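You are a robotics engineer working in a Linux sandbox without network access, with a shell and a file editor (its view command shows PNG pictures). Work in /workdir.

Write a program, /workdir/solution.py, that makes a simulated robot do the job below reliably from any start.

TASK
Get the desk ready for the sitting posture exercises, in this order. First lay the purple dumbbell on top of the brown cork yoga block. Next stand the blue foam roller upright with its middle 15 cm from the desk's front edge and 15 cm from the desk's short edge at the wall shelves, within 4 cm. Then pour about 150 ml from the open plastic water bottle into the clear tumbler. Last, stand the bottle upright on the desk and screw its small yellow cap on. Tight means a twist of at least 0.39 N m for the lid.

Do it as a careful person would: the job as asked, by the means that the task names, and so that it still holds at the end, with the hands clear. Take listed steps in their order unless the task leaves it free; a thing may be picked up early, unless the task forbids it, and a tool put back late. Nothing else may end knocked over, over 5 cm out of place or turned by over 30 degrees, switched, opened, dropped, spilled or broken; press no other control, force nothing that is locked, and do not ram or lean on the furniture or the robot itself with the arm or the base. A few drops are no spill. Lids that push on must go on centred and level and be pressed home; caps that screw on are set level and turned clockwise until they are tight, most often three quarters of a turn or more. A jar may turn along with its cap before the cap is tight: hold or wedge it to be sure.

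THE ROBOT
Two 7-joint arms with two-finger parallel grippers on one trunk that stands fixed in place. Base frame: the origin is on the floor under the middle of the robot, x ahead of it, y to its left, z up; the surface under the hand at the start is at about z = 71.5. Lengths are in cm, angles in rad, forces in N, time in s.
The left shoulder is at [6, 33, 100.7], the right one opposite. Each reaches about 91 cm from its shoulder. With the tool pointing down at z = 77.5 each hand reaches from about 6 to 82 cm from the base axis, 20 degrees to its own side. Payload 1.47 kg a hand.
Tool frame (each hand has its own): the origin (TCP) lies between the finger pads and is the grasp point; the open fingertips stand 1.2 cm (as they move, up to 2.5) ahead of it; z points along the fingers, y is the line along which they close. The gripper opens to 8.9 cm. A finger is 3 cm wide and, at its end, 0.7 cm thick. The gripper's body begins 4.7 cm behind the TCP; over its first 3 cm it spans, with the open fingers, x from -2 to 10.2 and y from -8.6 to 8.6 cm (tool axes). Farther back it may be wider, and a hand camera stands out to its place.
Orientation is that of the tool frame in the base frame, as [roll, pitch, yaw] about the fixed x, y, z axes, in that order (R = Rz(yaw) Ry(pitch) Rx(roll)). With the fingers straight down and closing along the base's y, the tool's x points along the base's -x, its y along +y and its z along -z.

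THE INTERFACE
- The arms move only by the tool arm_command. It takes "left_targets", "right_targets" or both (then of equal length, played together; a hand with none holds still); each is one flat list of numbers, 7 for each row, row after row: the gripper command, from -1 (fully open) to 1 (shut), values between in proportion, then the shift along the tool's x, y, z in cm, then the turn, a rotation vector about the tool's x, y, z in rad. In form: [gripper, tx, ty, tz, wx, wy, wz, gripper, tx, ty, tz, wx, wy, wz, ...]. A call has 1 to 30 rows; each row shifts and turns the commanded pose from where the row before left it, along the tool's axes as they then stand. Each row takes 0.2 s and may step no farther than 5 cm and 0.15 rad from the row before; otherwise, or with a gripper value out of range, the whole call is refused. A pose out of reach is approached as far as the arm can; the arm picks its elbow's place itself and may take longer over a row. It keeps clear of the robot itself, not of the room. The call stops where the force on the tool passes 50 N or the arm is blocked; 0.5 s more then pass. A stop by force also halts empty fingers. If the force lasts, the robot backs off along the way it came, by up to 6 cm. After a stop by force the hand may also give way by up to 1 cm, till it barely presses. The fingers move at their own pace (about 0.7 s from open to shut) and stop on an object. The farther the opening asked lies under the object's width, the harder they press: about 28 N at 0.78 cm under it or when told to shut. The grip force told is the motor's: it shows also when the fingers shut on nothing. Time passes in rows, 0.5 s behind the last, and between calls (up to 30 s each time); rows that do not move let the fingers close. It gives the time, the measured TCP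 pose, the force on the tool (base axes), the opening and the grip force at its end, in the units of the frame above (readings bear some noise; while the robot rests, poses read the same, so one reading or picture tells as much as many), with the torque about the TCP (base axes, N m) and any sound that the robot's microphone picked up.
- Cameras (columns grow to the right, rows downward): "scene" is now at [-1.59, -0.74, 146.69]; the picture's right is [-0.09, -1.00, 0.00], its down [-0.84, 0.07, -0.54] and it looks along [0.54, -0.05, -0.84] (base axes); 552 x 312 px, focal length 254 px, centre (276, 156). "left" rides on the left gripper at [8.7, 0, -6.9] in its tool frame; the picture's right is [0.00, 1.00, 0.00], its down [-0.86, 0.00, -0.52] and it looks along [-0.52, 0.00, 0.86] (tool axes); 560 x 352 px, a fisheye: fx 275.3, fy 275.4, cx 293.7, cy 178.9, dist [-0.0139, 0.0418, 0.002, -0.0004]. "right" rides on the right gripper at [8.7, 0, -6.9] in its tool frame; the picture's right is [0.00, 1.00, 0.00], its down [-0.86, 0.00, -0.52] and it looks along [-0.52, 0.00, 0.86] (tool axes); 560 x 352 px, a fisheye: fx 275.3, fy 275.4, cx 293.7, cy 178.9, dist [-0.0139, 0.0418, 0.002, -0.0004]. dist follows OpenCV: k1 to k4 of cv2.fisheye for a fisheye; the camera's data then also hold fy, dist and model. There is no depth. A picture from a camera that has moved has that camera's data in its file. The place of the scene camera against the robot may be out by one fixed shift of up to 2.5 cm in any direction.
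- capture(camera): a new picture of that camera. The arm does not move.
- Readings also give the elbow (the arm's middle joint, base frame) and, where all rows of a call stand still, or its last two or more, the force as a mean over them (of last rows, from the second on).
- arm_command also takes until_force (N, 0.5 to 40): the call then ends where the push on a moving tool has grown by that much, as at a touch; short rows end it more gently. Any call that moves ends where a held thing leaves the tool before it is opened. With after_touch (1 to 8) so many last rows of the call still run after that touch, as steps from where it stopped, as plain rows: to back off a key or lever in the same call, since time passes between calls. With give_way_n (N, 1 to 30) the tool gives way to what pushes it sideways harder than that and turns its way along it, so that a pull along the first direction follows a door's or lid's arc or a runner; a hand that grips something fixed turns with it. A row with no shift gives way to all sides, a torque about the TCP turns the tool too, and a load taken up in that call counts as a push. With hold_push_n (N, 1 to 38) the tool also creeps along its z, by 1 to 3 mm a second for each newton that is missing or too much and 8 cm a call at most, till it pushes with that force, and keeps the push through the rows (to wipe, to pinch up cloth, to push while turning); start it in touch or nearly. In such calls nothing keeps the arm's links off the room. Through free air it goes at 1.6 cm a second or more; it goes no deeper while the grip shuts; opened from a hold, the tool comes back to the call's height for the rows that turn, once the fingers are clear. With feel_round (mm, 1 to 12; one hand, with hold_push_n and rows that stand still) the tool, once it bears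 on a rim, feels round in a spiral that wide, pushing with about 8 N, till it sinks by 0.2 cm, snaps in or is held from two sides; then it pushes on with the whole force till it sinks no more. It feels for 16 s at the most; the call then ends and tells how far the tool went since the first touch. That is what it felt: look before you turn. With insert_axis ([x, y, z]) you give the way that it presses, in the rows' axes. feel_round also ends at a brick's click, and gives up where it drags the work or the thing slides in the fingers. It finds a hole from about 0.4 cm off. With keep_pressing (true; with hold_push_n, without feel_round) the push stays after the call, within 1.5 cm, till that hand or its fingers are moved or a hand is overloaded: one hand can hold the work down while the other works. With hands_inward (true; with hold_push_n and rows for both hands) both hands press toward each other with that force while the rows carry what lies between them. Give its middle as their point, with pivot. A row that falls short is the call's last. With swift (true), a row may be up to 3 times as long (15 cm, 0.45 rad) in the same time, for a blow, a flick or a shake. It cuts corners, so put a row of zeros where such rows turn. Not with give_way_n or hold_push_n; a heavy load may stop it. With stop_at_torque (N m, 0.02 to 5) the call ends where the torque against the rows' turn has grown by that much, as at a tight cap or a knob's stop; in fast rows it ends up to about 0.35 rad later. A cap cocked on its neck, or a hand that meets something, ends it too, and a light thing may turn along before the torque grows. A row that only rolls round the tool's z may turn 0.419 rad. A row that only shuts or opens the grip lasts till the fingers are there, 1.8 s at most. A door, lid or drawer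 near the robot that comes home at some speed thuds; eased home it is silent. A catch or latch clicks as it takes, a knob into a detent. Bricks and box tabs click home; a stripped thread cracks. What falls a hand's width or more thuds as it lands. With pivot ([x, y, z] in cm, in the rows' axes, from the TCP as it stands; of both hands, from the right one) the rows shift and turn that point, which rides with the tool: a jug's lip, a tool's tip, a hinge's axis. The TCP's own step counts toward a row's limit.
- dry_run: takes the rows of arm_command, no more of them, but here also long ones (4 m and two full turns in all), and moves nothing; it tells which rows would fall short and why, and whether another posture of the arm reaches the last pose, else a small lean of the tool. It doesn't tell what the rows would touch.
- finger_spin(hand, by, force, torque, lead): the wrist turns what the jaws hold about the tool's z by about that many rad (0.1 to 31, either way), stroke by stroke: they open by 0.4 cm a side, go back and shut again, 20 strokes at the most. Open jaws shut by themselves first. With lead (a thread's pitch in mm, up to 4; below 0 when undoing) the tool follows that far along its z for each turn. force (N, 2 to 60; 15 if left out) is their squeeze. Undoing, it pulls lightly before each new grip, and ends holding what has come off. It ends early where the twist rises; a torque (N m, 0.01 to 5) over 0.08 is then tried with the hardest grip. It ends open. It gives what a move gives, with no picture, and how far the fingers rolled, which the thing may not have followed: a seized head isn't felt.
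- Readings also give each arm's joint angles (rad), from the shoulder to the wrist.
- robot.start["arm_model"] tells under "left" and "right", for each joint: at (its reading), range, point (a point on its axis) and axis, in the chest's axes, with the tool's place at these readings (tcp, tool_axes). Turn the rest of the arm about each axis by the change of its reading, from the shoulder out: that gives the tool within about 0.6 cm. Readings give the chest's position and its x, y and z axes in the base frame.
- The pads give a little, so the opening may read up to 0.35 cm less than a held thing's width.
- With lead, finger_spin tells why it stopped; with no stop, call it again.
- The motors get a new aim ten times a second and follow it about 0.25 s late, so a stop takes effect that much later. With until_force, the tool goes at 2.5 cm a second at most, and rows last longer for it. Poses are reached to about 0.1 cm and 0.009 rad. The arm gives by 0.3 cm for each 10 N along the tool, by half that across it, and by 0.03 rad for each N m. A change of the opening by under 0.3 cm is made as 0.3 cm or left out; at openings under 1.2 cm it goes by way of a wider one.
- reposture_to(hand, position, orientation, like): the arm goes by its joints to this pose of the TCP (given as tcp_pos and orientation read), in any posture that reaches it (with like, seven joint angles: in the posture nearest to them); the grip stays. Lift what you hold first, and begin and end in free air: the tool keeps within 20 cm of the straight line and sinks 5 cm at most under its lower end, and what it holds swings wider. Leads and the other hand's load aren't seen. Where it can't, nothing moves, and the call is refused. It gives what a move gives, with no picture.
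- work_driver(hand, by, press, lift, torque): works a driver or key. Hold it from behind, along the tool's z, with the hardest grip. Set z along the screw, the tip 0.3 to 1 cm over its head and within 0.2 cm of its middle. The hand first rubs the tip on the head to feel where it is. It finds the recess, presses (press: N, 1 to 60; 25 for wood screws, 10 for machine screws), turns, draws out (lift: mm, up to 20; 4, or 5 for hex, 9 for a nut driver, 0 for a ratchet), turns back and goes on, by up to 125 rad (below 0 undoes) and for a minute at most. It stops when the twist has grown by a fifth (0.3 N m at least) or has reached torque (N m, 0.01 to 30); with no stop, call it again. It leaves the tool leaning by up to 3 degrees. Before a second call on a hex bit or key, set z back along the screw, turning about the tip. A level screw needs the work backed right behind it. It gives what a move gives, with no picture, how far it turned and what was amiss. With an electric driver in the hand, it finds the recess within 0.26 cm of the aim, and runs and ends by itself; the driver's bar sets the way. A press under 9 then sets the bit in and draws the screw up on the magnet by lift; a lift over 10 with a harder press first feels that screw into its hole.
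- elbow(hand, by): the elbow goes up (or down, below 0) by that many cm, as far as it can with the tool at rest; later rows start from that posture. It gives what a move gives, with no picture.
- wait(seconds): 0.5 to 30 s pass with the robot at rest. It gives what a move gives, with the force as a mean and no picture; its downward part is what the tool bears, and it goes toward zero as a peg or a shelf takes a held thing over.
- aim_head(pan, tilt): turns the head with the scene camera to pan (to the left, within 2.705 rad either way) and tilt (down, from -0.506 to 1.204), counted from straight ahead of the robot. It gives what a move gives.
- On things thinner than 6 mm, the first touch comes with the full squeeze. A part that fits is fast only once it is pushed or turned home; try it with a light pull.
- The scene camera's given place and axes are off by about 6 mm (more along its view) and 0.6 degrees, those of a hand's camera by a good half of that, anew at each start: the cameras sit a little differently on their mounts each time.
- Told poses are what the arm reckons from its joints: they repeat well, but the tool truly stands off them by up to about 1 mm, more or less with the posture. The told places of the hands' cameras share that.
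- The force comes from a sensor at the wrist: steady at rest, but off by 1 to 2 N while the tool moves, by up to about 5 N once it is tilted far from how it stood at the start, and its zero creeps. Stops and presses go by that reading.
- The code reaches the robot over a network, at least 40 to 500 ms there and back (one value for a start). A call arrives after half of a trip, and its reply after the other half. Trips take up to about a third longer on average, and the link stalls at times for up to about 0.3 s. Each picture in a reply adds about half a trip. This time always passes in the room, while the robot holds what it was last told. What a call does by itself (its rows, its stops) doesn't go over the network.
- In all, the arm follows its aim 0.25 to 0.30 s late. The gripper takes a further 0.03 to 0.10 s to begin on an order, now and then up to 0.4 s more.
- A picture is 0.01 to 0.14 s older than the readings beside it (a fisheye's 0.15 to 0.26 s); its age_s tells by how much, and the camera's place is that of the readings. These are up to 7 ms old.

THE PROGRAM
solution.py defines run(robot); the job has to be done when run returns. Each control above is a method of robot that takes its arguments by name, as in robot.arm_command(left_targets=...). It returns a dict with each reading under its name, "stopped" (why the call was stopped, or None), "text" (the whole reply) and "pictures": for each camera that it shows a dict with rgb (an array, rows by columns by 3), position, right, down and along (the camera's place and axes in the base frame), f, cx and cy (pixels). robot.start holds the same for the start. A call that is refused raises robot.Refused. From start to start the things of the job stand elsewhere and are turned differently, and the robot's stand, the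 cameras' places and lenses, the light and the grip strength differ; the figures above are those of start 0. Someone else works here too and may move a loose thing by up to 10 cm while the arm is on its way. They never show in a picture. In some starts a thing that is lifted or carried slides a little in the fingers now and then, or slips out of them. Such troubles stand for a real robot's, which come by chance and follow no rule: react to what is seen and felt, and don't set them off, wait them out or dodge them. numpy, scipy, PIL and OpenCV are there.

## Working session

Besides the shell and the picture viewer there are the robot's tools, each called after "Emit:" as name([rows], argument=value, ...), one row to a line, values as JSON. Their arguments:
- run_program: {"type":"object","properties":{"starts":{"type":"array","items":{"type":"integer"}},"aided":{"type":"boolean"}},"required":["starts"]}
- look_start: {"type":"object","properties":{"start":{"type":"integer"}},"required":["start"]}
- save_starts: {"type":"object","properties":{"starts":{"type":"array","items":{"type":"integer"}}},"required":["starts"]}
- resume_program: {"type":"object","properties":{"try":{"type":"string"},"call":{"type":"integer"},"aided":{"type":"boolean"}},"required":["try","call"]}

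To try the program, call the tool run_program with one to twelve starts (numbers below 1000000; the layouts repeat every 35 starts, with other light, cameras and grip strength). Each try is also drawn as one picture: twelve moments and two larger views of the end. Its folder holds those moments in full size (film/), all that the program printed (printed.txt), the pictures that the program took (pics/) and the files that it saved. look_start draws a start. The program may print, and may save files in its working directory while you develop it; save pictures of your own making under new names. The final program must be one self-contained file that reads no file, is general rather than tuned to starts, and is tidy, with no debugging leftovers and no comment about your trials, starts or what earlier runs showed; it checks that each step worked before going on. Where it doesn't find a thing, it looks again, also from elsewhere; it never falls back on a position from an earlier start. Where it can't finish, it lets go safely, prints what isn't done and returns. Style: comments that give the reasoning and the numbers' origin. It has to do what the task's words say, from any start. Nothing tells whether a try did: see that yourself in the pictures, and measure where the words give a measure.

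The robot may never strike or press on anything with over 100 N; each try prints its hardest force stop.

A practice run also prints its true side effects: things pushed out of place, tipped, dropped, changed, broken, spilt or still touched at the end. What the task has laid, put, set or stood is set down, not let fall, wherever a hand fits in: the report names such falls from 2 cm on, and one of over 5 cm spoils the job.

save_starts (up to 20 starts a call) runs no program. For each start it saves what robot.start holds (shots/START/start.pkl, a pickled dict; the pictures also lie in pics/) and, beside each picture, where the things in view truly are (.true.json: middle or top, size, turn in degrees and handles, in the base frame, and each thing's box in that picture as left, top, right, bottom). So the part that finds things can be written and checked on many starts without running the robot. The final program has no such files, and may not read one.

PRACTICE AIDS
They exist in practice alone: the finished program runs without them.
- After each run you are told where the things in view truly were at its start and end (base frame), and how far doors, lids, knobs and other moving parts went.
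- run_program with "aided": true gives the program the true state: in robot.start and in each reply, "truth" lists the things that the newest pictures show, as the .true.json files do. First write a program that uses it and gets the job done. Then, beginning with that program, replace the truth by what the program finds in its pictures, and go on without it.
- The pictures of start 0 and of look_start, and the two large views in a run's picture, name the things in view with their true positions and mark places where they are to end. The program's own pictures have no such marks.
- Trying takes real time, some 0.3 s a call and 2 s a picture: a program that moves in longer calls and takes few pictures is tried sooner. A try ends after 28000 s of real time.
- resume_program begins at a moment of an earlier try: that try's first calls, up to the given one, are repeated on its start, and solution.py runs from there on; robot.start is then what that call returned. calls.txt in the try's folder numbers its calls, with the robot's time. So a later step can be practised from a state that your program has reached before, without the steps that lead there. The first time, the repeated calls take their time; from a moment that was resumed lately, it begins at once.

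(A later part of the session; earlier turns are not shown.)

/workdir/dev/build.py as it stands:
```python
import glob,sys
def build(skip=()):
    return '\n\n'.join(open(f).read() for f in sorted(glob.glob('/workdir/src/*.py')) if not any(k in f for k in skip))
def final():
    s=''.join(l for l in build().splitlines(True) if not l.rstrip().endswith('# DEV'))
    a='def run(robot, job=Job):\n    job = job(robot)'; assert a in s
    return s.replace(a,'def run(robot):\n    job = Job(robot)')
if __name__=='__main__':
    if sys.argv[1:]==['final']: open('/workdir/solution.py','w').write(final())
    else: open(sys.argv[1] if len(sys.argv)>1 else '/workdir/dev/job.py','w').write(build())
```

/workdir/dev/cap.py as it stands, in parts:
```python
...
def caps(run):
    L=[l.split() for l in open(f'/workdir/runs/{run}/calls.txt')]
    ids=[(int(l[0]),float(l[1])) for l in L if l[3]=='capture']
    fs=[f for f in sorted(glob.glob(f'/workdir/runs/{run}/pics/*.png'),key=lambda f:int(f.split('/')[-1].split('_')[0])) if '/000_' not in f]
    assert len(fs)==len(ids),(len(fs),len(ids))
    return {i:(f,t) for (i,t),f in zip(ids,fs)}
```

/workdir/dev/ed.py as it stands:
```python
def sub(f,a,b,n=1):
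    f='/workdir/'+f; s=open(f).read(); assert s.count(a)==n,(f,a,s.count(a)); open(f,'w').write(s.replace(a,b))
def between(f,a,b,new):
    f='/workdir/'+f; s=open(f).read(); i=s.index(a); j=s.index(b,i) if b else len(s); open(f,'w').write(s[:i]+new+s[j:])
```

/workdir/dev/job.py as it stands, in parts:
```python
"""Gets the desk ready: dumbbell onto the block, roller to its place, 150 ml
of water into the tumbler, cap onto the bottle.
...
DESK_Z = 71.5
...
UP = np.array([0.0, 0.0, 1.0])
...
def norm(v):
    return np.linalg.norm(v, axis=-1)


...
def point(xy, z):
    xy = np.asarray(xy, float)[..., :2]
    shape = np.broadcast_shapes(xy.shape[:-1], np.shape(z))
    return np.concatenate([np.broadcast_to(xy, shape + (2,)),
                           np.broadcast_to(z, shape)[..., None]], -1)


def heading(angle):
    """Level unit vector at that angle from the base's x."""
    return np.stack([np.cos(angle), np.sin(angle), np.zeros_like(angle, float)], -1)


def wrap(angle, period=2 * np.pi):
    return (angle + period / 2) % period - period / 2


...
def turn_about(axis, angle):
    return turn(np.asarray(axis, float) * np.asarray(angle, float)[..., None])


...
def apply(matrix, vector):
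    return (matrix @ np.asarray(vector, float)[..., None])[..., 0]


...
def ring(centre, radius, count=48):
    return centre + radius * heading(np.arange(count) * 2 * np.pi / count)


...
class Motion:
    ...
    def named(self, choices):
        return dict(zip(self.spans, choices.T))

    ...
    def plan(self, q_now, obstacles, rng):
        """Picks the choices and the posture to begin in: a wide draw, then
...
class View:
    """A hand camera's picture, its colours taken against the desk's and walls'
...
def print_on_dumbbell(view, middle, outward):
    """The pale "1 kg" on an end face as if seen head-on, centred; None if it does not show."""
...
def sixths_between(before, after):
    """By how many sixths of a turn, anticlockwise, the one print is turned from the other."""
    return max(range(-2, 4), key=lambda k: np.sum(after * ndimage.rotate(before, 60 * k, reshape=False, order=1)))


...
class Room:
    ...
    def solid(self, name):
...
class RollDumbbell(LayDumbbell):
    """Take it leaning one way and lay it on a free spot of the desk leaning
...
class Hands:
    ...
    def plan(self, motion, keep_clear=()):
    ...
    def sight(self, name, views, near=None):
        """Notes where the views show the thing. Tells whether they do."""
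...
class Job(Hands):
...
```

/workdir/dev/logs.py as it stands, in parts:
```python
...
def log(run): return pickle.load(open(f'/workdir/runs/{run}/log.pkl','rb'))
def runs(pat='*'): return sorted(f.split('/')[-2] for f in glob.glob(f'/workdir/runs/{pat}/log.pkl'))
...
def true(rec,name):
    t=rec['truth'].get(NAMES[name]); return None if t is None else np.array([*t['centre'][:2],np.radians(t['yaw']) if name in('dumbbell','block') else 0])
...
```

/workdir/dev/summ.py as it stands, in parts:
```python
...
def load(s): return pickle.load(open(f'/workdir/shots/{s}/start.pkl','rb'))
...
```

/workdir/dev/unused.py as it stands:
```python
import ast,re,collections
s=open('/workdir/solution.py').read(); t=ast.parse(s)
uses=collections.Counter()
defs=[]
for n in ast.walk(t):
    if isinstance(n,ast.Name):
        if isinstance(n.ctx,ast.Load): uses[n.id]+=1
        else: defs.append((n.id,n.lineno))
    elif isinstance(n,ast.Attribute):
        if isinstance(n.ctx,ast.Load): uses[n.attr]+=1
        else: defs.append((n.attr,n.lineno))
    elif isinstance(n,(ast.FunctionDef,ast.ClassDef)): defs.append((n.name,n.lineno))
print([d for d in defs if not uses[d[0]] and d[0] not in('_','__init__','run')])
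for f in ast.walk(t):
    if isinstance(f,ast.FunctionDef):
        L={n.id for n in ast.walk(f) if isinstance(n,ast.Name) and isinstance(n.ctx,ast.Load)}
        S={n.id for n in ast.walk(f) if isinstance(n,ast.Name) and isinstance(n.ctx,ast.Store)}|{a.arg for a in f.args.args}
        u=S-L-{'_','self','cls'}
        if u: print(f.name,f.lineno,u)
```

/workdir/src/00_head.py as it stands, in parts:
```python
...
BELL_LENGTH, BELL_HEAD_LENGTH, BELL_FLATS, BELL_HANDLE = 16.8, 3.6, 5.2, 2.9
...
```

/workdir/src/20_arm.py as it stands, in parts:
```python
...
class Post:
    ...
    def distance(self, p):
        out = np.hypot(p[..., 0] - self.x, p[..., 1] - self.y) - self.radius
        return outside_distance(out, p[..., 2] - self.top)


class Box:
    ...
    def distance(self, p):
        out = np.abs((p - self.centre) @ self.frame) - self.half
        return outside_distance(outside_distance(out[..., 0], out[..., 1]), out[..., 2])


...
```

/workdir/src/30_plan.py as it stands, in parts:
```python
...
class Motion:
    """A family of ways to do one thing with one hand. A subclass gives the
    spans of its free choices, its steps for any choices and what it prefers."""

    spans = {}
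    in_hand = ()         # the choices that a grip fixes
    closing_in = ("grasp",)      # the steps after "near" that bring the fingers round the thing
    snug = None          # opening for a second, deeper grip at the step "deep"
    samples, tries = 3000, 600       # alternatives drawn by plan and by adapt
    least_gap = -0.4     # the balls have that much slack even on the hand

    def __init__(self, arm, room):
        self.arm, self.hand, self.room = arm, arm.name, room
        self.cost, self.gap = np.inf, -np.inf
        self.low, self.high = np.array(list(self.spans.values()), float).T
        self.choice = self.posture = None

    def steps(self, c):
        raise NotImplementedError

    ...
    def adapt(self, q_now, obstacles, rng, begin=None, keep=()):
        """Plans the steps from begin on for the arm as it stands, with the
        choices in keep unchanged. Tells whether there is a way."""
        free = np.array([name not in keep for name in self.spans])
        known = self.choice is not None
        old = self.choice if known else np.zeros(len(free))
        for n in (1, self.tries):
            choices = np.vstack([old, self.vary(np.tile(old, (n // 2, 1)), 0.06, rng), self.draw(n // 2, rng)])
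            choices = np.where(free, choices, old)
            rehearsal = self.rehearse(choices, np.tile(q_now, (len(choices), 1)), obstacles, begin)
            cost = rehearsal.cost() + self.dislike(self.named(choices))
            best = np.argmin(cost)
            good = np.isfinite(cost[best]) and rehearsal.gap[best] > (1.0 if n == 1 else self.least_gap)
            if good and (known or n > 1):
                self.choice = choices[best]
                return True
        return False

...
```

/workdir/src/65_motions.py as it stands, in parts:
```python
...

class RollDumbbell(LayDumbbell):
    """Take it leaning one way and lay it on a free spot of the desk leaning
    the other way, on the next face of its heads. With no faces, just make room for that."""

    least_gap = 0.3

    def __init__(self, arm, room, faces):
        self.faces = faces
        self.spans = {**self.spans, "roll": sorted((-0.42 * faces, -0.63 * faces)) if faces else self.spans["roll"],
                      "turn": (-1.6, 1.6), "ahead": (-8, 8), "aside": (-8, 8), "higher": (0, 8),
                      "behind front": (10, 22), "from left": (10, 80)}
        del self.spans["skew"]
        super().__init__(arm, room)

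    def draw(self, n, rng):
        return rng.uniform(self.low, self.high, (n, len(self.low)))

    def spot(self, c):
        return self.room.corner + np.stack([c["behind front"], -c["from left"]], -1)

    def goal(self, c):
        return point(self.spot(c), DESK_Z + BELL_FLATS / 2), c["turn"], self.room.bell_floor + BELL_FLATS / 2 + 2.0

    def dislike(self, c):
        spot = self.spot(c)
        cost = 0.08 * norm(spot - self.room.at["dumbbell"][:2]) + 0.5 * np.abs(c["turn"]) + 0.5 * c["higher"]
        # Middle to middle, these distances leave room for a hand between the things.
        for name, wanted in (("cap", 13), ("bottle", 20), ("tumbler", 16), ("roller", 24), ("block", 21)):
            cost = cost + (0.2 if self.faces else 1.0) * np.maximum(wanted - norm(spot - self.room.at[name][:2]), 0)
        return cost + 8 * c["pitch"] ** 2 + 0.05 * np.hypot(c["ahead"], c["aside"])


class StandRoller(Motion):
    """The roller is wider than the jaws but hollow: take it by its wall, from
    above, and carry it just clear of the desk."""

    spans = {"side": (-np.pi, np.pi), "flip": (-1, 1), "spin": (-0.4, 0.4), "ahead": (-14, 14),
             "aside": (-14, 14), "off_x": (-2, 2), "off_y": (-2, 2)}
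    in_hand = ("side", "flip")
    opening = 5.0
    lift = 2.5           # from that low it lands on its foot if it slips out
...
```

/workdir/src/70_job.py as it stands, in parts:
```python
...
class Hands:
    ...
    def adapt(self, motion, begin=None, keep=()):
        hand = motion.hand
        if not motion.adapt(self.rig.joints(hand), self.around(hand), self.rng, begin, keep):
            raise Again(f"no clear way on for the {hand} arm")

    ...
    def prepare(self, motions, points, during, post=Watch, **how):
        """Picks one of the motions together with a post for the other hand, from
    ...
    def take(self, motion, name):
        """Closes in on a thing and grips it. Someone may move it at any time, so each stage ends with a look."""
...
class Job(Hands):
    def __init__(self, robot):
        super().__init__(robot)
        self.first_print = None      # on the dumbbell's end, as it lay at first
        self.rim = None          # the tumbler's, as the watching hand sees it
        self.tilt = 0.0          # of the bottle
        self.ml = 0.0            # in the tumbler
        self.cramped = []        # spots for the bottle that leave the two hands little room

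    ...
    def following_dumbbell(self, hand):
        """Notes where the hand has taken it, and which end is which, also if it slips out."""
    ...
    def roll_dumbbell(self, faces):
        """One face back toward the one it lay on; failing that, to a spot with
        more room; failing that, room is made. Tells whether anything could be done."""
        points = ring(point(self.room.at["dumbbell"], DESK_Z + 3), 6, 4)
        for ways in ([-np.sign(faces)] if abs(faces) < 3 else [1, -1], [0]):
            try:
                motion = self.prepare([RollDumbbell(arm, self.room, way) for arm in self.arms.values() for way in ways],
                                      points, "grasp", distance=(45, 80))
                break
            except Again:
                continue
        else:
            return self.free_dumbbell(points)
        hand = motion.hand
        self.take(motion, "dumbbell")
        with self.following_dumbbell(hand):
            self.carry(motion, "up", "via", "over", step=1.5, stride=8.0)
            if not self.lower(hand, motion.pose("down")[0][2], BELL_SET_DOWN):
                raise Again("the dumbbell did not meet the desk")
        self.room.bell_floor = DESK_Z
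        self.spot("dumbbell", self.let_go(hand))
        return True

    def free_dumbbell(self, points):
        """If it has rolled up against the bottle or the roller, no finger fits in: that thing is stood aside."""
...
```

View /workdir/tmp/a.png

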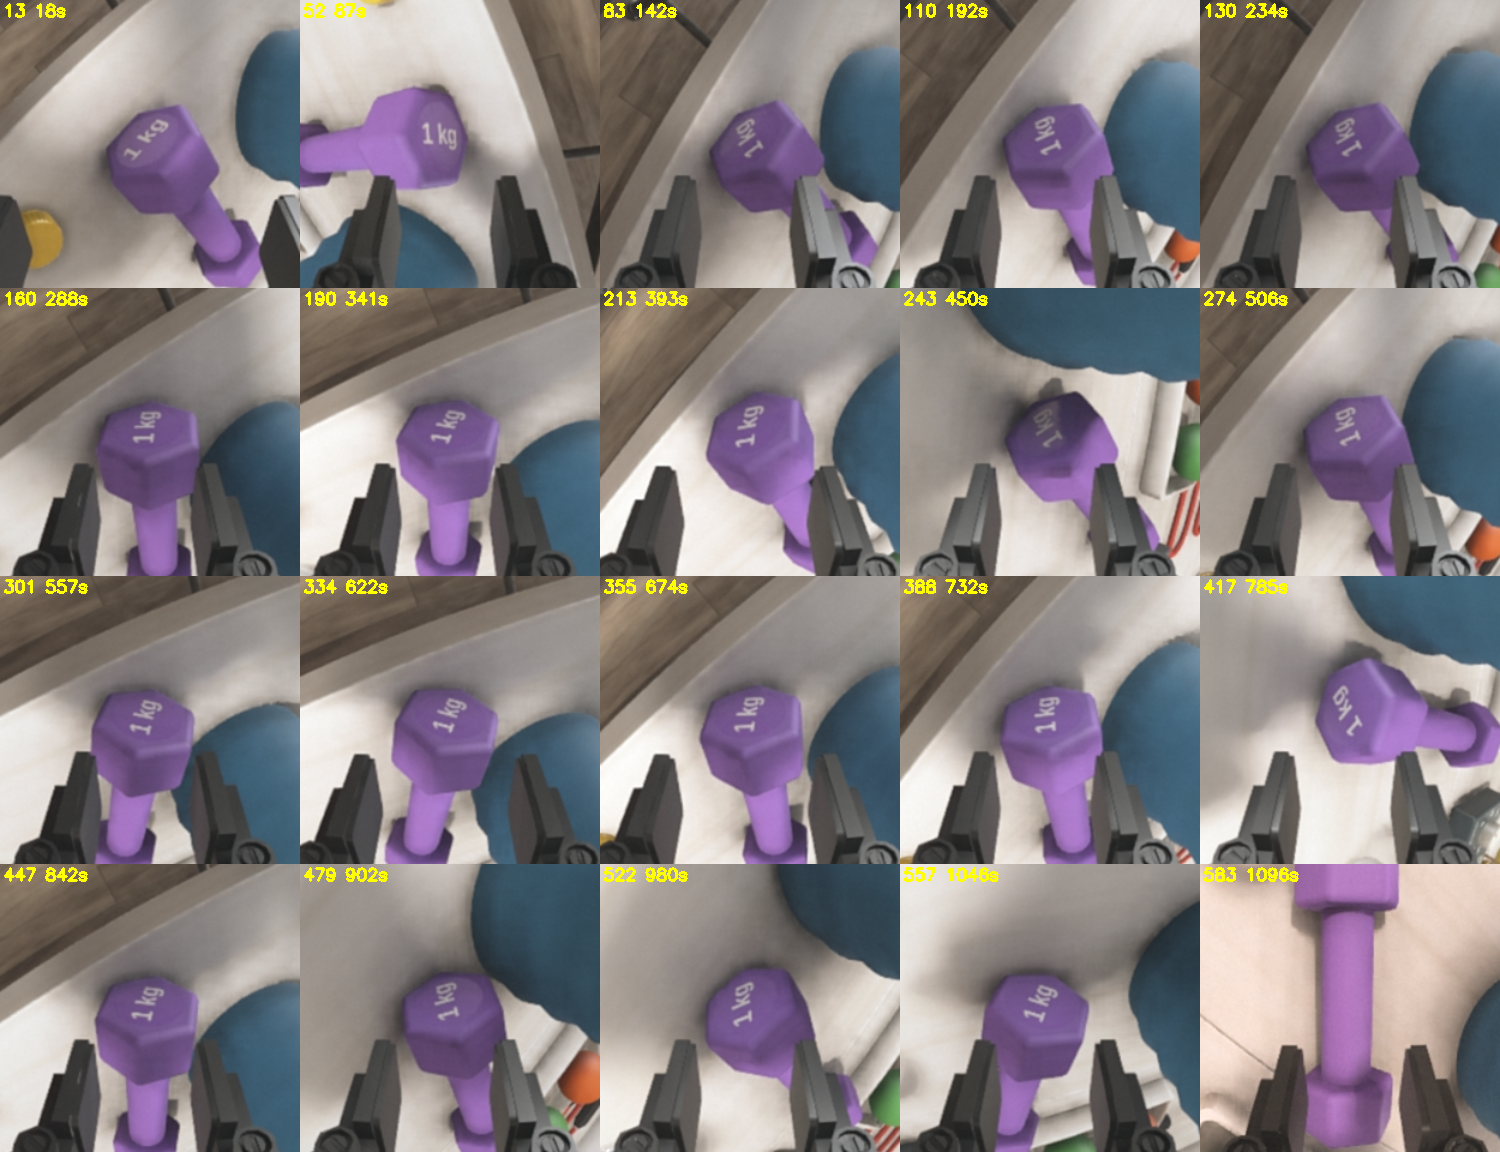

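```bash
cd /workdir; ls shots | head -50 | tr '\n' ' '; cat > dev/t30.py <<'EOF'
import sys,pickle,time,json; sys.path.insert(0,'/workdir/dev')
from job import *; from cap import caps
np.set_printoptions(precision=2,suppress=True,linewidth=170)
class R: start=pickle.load(open('/workdir/shots/0/start.pkl','rb'))
def scene():
    j=Job(R); j.room.corner=np.array([24.,45]); A=lambda *a:np.array(a,float)
    j.room.at=dict(block=A(74.6,36,0.66),roller=A(39.1,16.6,0),bottle=A(38.1,-11.1,0),tumbler=A(28.4,-34.1,0),cap=A(29,-5,0),dumbbell=A(37,3,0))
    return j
if __name__=='__main__':
    j=scene(); C=caps('036_start2022'); first=None; seen=[]
    for i in (13,52,83,110,130,160,190,213,243,274,301,334,355,388,417,447,479,522,557):
        f,t=C[i]; p=json.load(open(f.replace('.png','.json'))); p['rgb']=cv2.imread(f)[...,::-1]; v=View(p,[])
        j.sight('dumbbell',[v],j.room.at['dumbbell']); at=j.room.at['dumbbell']; end=-1 if np.cos(at[2])>0 else 1
        out=end*heading(at[2]); ink=print_on_dumbbell(v,point(at,DESK_Z+2.6)+8.4*out,out)
        if ink is not None: ink=ink[::end,::end]; first=ink if first is None else first
        print(i,at,None if ink is None else end*sixths_between(first,ink)); seen.append(at)
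    for at in seen[1:4]:
        j.room.at['dumbbell']=at
        for way in (1,-1,0):
            for h in ('left','right'):
                m=RollDumbbell(j.arms[h],j.room,way); t=time.time()
                try: j.plan(m)
                except Again: pass
                print(at,way,h,'gap %.1f cost %.1f'%(m.gap,m.cost),m.choice,'%.0fs'%(time.time()-t))
EOF
python3 dev/t30.py
```

```text
0 1 10 11 12 13 15 16 17 18 19 2 20 21 22 23 24 25 26 27 28 29 3 30 31 32 33 35 36 37 4 5 6 7 9 13 [36.81  2.91 -0.  ] 0
52 [36.55  3.59 -0.04] -1
83 [36.55  3.59 -0.04] None
110 [33.55  6.95 -0.29] -1
130 [31.81 13.27  0.78] -1
160 [33.5   7.02 -0.36] -1
190 [33.73  6.83 -0.33] -1
213 [33.83  6.83 -0.34] -1
243 [33.83  6.83 -0.34] None
274 [32.84 12.86  0.92] None
301 [33.69  6.8  -0.44] -1
334 [33.64  6.84 -0.44] -1
355 [33.55  6.88 -0.44] -1
388 [33.73  6.59 -0.52] -1
417 [40.72  4.7  -0.25] -1
447 [33.53  6.98 -0.42] -1
479 [43.34  3.55 -0.34] -1
522 [43.34  3.55 -0.34] None
557 [43.39  0.55 -0.31] -1
[36.55  3.59 -0.04] 1 left gap -inf cost inf None 1s
[36.55  3.59 -0.04] 1 right gap -inf cost inf None 1s
[36.55  3.59 -0.04] -1 left gap 0.5 cost 12.0 [ 0.62  0.49 -0.48  0.89  2.21 -1.62  0.25 18.86 43.79] 5s
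[36.55  3.59 -0.04] -1 right gap 0.5 cost 16.9 [ 0.11  0.51 -0.5   0.17  6.13 -0.16  2.5  11.35 45.1 ] 4s
[36.55  3.59 -0.04] 0 left gap 0.5 cost 23.6 [ 0.32  0.46 -0.26 -0.52 -1.3   2.36  4.13 10.72 38.51] 5s
[36.55  3.59 -0.04] 0 right gap 0.8 cost 22.7 [ 0.66  0.22 -0.16 -0.44 -4.63 -0.25  0.43 10.   40.41] 6s
[36.55  3.59 -0.04] 1 left gap -inf cost inf None 1s
[36.55  3.59 -0.04] 1 right gap -inf cost inf None 1s
[36.55  3.59 -0.04] -1 left gap 0.6 cost 11.6 [ 0.09  0.49 -0.4   0.46 -1.88 -3.27  1.27 10.04 41.94] 5s
[36.55  3.59 -0.04] -1 right gap -0.2 cost 27.0 [-0.64  0.42  0.42 -1.01 -0.95  2.3   6.88 17.14 45.56] 4s
[36.55  3.59 -0.04] 0 left gap 1.3 cost 23.6 [-0.15  0.3  -0.23 -0.09 -1.14 -2.79  3.38 10.16 40.11] 3s
[36.55  3.59 -0.04] 0 right gap 0.5 cost 22.4 [ 0.69  0.16 -0.24 -0.55 -3.74  2.8   0.51 17.15 44.37] 6s
[33.55  6.95 -0.29] 1 left gap -inf cost inf None 1s
[33.55  6.95 -0.29] 1 right gap -inf cost inf None 1s
[33.55  6.95 -0.29] -1 left gap 0.6 cost 12.5 [ 0.89  0.51 -0.5   0.58  1.1  -3.99  0.   10.   44.52] 7s
[33.55  6.95 -0.29] -1 right gap 0.5 cost 11.5 [ 0.01  0.43 -0.37  1.08  1.64 -2.56  0.4  21.   43.56] 5s
[33.55  6.95 -0.29] 0 left gap 0.8 cost 22.2 [ 0.56  0.49 -0.52 -0.01 -4.48 -4.39  0.32 10.26 37.9 ] 5s
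[33.55  6.95 -0.29] 0 right gap 0.4 cost 22.8 [ 0.14  0.34 -0.44 -0.8  -2.95 -0.25  2.33 20.79 49.25] 5s
```

```bash
cd /workdir; nproc; cat > tmp/e.py <<'EOF'
import sys; sys.path.insert(0,'/workdir/dev')
from ed import *
between('src/65_motions.py','class RollDumbbell(','class StandRoller(','''class RollDumbbell(LayDumbbell):
    """Take it leaning one way and lay it on a free spot of the desk leaning
    the other way, on the next face of its heads."""

    spans = {"flip": (-1, 1), "roll": (-0.5, 0.5), "pitch": (-0.55, 0.55), "turn": (-1.6, 1.6), "ahead": (-8, 8),
             "aside": (-8, 8), "higher": (0, 8), "behind front": (10, 22), "from left": (10, 80)}
    least_gap, leeway = 0.3, 0.5

    def __init__(self, arm, room, faces):
        self.faces = faces
        if faces:        # about half of the sixth of a turn each way
            self.spans = {**self.spans, "roll": sorted((-0.42 * faces, -0.63 * faces))}
        super().__init__(arm, room)

    def draw(self, n, rng):
        return rng.uniform(self.low, self.high, (n, len(self.low)))

    def spot(self, c):
        return self.room.corner + np.stack([c["behind front"], -c["from left"]], -1)

    def goal(self, c):
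        return point(self.spot(c), DESK_Z + BELL_FLATS / 2), c["turn"], self.room.bell_floor + BELL_FLATS / 2 + 2.0

    def dislike(self, c):
        spot = self.spot(c)
        cost = 0.08 * norm(spot - self.room.at["dumbbell"][:2]) + 0.5 * np.abs(c["turn"]) + 0.5 * c["higher"]
        # Middle to middle, these distances leave room for a hand between the things.
        for name, wanted in (("cap", 13), ("bottle", 20), ("tumbler", 16), ("roller", 24), ("block", 21)):
            cost = cost + 0.2 * np.maximum(wanted - norm(spot - self.room.at[name][:2]), 0)
        return cost + 8 * c["pitch"] ** 2 + 0.05 * np.hypot(c["ahead"], c["aside"])


class ShiftDumbbell(RollDumbbell):
    """Lay it elsewhere on the same face, with room for the hand that will roll
    it by next_faces, and unlike the awkward poses from which that found no way."""

    spans = {**RollDumbbell.spans, "turn": (-np.pi, np.pi)}

    def __init__(self, arm, room, next_faces, awkward):
        super().__init__(arm, room, 0)
        self.next_faces, self.awkward = next_faces, awkward

    def dislike(self, c):
        cost, middle, yaw = super().dislike(c), self.goal(c)[0], self.room.at["dumbbell"][2] + c["turn"]
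        lean = apply(turn_about(heading(yaw), -self.next_faces * np.pi / 6), UP)
        hand = middle + np.array([10, 18, 26])[:, None, None] * lean
        for name in ("roller", "bottle"):        # hand and wrist are up to 7 cm in radius
            cost = cost + np.maximum(10 - self.room.solid(name).distance(hand).min(0), 0)
        for pose in self.awkward:
            cost = cost + np.maximum(12 - norm(middle[:, :2] - pose[:2]) - 10 * np.abs(wrap(yaw - pose[2])), 0)
        return cost


''')
sub('src/30_plan.py','''    least_gap = -0.4     # the balls have that much slack even on the hand
''','''    least_gap = -0.4     # the balls have that much slack even on the hand
    leeway = 0.0         # how much of that may be given up on the way
''')
sub('src/30_plan.py','(1.0 if n == 1 else self.least_gap)','(1.0 if n == 1 else self.least_gap - self.leeway)')
between('src/70_job.py','''        points = ring(point(self.room.at["dumbbell"], DESK_Z + 3), 6, 4)''','''        hand = motion.hand
        self.take(motion, "dumbbell")
        with self.following_dumbbell(hand):''','''        room, arms = self.room, self.arms.values()
        points = ring(point(room.at["dumbbell"], DESK_Z + 3), 6, 4)
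        ways = [-np.sign(faces)] if abs(faces) < 3 else [1, -1]
        for motions in ([RollDumbbell(arm, room, way) for arm in arms for way in ways if way],
                        [ShiftDumbbell(arm, room, ways[0], self.awkward) for arm in arms]):
            try:
                motion = self.prepare(motions, points, "grasp", distance=(45, 80))
                break
            except Again:
                self.awkward.append(room.at["dumbbell"])
        else:
            return self.free_dumbbell(points)
''')
sub('src/70_job.py','''        self.rim = None ''','''        self.awkward = []        # poses from which the dumbbell could not be taken as needed
        self.rim = None ''')
EOF
python3 tmp/e.py; python3 dev/build.py; python3 -c "
import json;print(json.load(open('shots/1/pics/000_scene.true.json'))[:2])" 2>&1 | cut -c1-500; ls shots/1 shots/1/pics; grep -l 'def layout\|def scene' dev/*.py; sed -n 1,30p dev/logs.py
```

```text
2
Traceback (most recent call last):
  File "<string>", line 2, in <module>
    import json;print(json.load(open('shots/1/pics/000_scene.true.json'))[:2])
                      ~~~~~~~~~~~~~~~~~~~~~~~~~~~~~~~~~~~~~~~~~~~~~~~~~~~^^^^
KeyError: slice(None, 2, None)
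shots/1:
pics
start.pkl

shots/1/pics:
000_left.json
000_left.png
000_left.true.json
000_right.json
000_right.png
000_right.true.json
000_scene.json
000_scene.png
000_scene.true.json
dev/t30.py
import sys,pickle,glob; sys.path.insert(0,'/workdir/dev')
from job import *; from mont import mont
np.set_printoptions(precision=2,suppress=True,linewidth=170)
NAMES={'dumbbell':'dumbbell','block':'yoga block','roller':'foam roller','bottle':'water bottle','tumbler':'tumbler','cap':'lid'}
def log(run): return pickle.load(open(f'/workdir/runs/{run}/log.pkl','rb'))
def runs(pat='*'): return sorted(f.split('/')[-2] for f in glob.glob(f'/workdir/runs/{pat}/log.pkl'))
def view(rec):
    v=View(rec['pic'],[Balls(*b) for b in rec['bodies']]); v.rec=rec; v.rgb=rec['pic']['rgb']; return v
def true(rec,name):
    t=rec['truth'].get(NAMES[name]); return None if t is None else np.array([*t['centre'][:2],np.radians(t['yaw']) if name in('dumbbell','block') else 0])
if __name__=='__main__':
    L=log(sys.argv[1]); sel=eval(sys.argv[2]) if len(sys.argv)>2 else range(len(L)); sc=float(sys.argv[3]) if len(sys.argv)>3 else 0.6
    sel=[i for i in sel if i<len(L)]
    mont([L[i]['pic']['rgb'][...,::-1].copy() for i in sel],max(1,int(1700/(560*sc))),'/workdir/tmp/a.png',sc,[f"{i} {L[i]['hand'][0]} {','.join(L[i]['uses'])[:25]} t{L[i]['clock']:.0f}" for i in sel])
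```

```bash
cd /workdir; cat > dev/t31.py <<'EOF'
import os; os.environ['OMP_NUM_THREADS']=os.environ['OPENBLAS_NUM_THREADS']='1'
import sys,pickle,time,json; sys.path.insert(0,'/workdir/dev')
from logs import *
class R: start=pickle.load(open('/workdir/shots/0/start.pkl','rb'))
def scenes():
    f='/workdir/tmp/scenes.pkl'
    if os.path.exists(f): return pickle.load(open(f,'rb'))
    S={}
    for r in runs('0[23]*')[::-1]:
        k=int(r.split('start')[1].split('_')[0])%35
        if k in S: continue
        for rec in log(r):
            if rec.get('tag')=='lay_dumbbell' and len(rec.get('at',()))==6 and rec['floor']<72: S[k]=(rec['corner'],rec['at']); break
    pickle.dump(S,open(f,'wb')); return S
def best(j,ms):
    ok=[]
    for m in ms:
        try: ok.append(j.plan(m))
        except Again: pass
    return min(ok,key=lambda m:m.cost,default=None)
def trial(a):
    k,faces=a; corner,at=scenes()[k]; j=Job(R); j.room.corner=corner; j.room.at=dict(at); seq=''; room=j.room; arms=j.arms.values(); f0=faces
    for _ in range(7):
        if not faces: break
        ways=[-np.sign(faces)]
        m=best(j,[RollDumbbell(arm,room,w) for arm in arms for w in ways])
        if m is None:
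            j.awkward.append(room.at['dumbbell']); m=best(j,[ShiftDumbbell(arm,room,ways[0],j.awkward) for arm in arms])
        if m is None: seq+='X'; break
        c=m.named(m.choice[None]); room.at['dumbbell']=point(m.spot(c)[0],room.at['dumbbell'][2]+c['turn'][0]); faces+=m.faces; seq+=' %s%.1f'%('R' if m.faces else 's',m.gap)
    return f'{k}/{f0}:{seq}'+('' if not faces else ' FAIL')
if __name__=='__main__':
    import multiprocessing as mp
    S=scenes(); print(len(S),flush=True)
    for r in mp.Pool(2).imap(trial,[(k,f) for k in sorted(S,key=lambda k:k!=27) for f in (-1,1)]): print(r,end=' | ',flush=True)
EOF
timeout 570 python3 dev/t31.py
```

```text
31
27/-1: s0.9 R1.0 | 27/1: R0.9 | 22/-1: R1.1 | 22/1: R1.0 | 21/-1: R0.4 | 21/1: R1.7 | 20/-1: R0.6 | 20/1: R0.4 | 19/-1: R0.6 | 19/1: R0.7 | 18/-1: R0.7 | 18/1: s0.3 R0.6 | 17/-1: R1.7 | 17/1: R1.7 | 16/-1: R1.7 | 16/1: s1.3 R0.9 | 7/-1: R0.6 | 7/1: R0.7 | 23/-1: R0.7 | 23/1: R1.6 | 33/-1: R1.3 | 33/1: s1.2 R0.7 | 30/-1: R0.7 | 30/1: R1.4 | 28/-1: R1.3 | 28/1: R1.7 | 9/-1: s0.5 R1.1 | 9/1: R0.8 | 1/-1: R0.6 | 1/1: s1.0 R1.6 | 31/-1: R0.8 | 31/1: s0.8 R1.8 | 25/-1: R0.5 | 25/1: s1.0X FAIL | 32/-1: R0.6 | 32/1: R1.5 | 29/-1: R1.8 | 29/1: s1.5 R1.7 | 26/-1: R0.6 | 26/1: R1.5 | 24/-1: R0.6 | 24/1: R1.7 | 5/-1:X FAIL | 5/1:X FAIL | 4/-1: s0.7 s0.9 R0.4 | 4/1: R1.2 | 15/-1: R1.7 | 15/1: R0.5 | 13/-1: R1.2 | 13/1: R0.7 | 12/-1: R0.6 | 12/1: R0.4 | 6/-1: R0.3 | 6/1: R0.7 | 2/-1: R1.8 | 2/1: R0.6 | 11/-1: R0.6 | 11/1: R0.5 | 10/-1: R1.1 | 10/1: R0.7 | 0/-1: R0.7 | 0/1: s1.4 R1.7 | 
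```

```bash
cd /workdir; cat > dev/t32.py <<'EOF'
from t31 import *
for k,faces in((5,-1),(25,1)):
    corner,at=scenes()[k]; j=Job(R); j.room.corner=corner; j.room.at=dict(at); room=j.room; arms=j.arms.values(); print(k,corner,at)
    for it in range(2):
        ms=[RollDumbbell(arm,room,-faces) for arm in arms]; m=best(j,ms)
        if m is None:
            j.awkward.append(room.at['dumbbell']); ms+=[ShiftDumbbell(arm,room,-faces,j.awkward) for arm in arms]; m=best(j,ms[2:])
        for x in ms: print('  ',type(x).__name__,x.hand,'%.1f %.1f'%(x.gap,x.cost),x.choice)
        if m is None or m.faces: break
        c=m.named(m.choice[None]); room.at['dumbbell']=point(m.spot(c)[0],room.at['dumbbell'][2]+c['turn'][0]); print(' ->',room.at['dumbbell'])
EOF
cd dev; timeout 570 python3 t32.py
```

```text
5 [28.52 45.26] {'roller': array([37.65, 18.61,  0.  ]), 'block': array([82.65, 29.01,  3.06]), 'dumbbell': array([ 43.84, -13.36,   0.04]), 'bottle': array([ 42.87, -17.85,   0.  ]), 'tumbler': array([ 46.66, -44.19,   0.  ]), 'cap': array([31.36, -8.16,  0.  ])}
   RollDumbbell left -inf inf None
   RollDumbbell right -inf inf None
   ShiftDumbbell left -inf inf None
   ShiftDumbbell right -inf inf None
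25 [24.4  45.62] {'roller': array([35.97, 18.02,  0.  ]), 'block': array([75.34, 36.02,  2.43]), 'dumbbell': array([37.65,  2.79,  3.12]), 'bottle': array([ 43.05, -10.25,   0.  ]), 'tumbler': array([ 34.84, -34.03,   0.  ]), 'cap': array([29.58, -5.31,  0.  ])}
   RollDumbbell left -inf inf None
   RollDumbbell right -inf inf None
   ShiftDumbbell left 0.5 13.3 [-1.   -0.49  0.23 -0.62 -1.04  1.42  5.49 20.11 41.78]
   ShiftDumbbell right 1.0 9.8 [ 0.84 -0.02  0.14 -0.82  0.22  0.65  1.04 19.93 42.97]
 -> [44.33  2.65  2.3 ]
   RollDumbbell left 0.0 19.7 [ 0.54  0.49 -0.15  1.48 -0.83 -1.77  5.67 16.02 39.83]
   RollDumbbell right -inf inf None
   ShiftDumbbell left 0.3 10.8 [ 0.56  0.28 -0.23 -1.24  0.13 -0.84  0.89 21.78 36.34]
   ShiftDumbbell right 0.3 10.6 [ 0.07  0.1  -0.1  -1.02 -0.52 -1.62  0.46 21.88 38.48]
```

```bash
cd /workdir; python3 - <<'EOF'
import sys; sys.path.insert(0,'/workdir/dev')
from ed import *
sub('src/65_motions.py','''    spans = {**RollDumbbell.spans, "turn": (-np.pi, np.pi)}
''','''    spans = {**RollDumbbell.spans, "turn": (-np.pi, np.pi)}
    least_gap, leeway = 0.0, 0.3
''')
sub('src/65_motions.py','''    least_gap, leeway = 0.3, 0.5
''','''    least_gap, leeway = 0.3, 0.5     # with less room, it is better shifted first
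''')
EOF
python3 dev/build.py; python3 - <<'EOF'
import sys; sys.path.insert(0,'/workdir/dev')
import cv2,glob,numpy as np
fs=sorted(glob.glob('/workdir/runs/036_start2015/film/*.png')); print([f.split('/')[-1] for f in fs])
cv2.imwrite('/workdir/tmp/a.png',np.vstack([np.hstack([cv2.imread(f) for f in fs[i:i+2]]) for i in (0,2)]))
EOF
```

```text
['00_0s.png', '01_29s.png', '02_59s.png', '03_83s.png', '04_115s.png', '05_147s.png', '06_209s.png', '07_261s.png', '08_328s.png', '09_407s.png', '10_538s.png', '11_646s.png']
```

View /workdir/tmp/a.png

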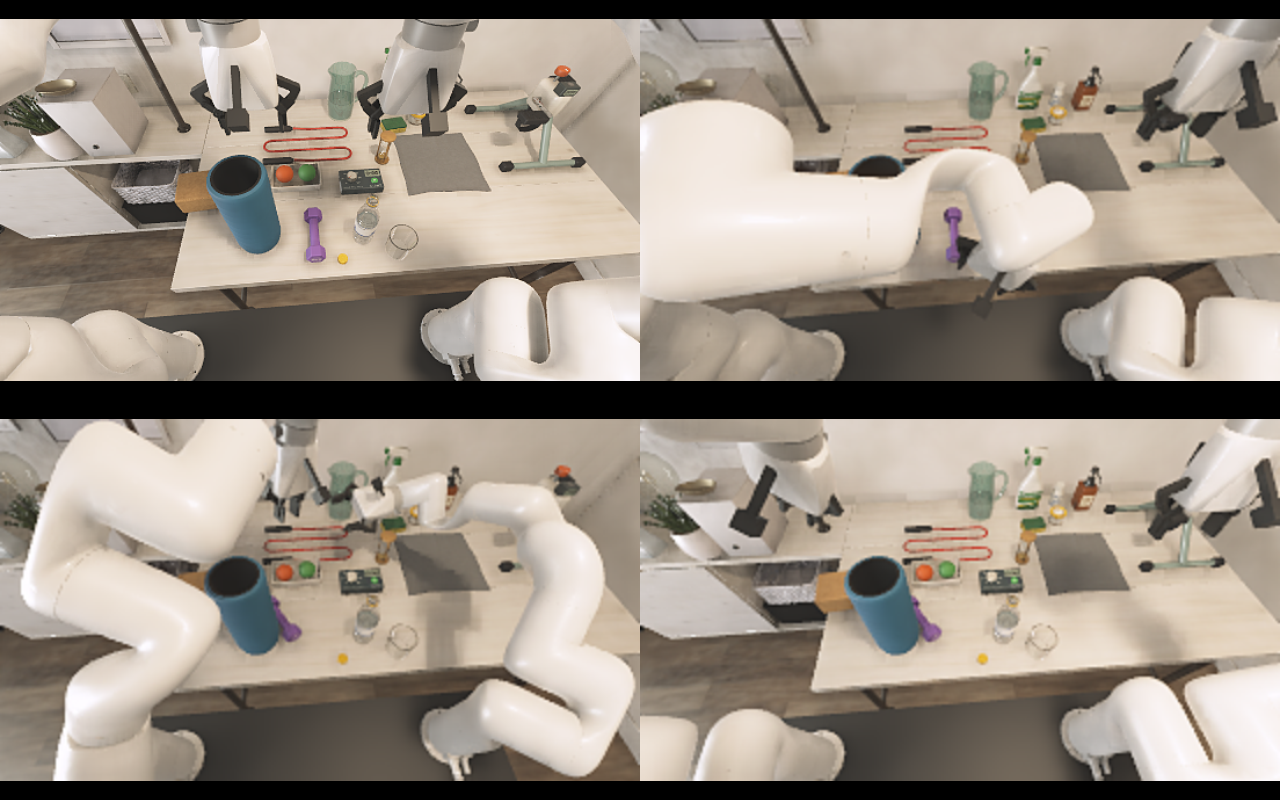

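```bash
cd /workdir; cp solution.py tmp/solution_v1.py; python3 dev/build.py final; python3 -c "import solution"; awk 'length>120{print FILENAME": "FNR": "length}' solution.py; python3 dev/unused.py
```

```text
[]
steps 405 {'c'}
dislike 408 {'c'}
```

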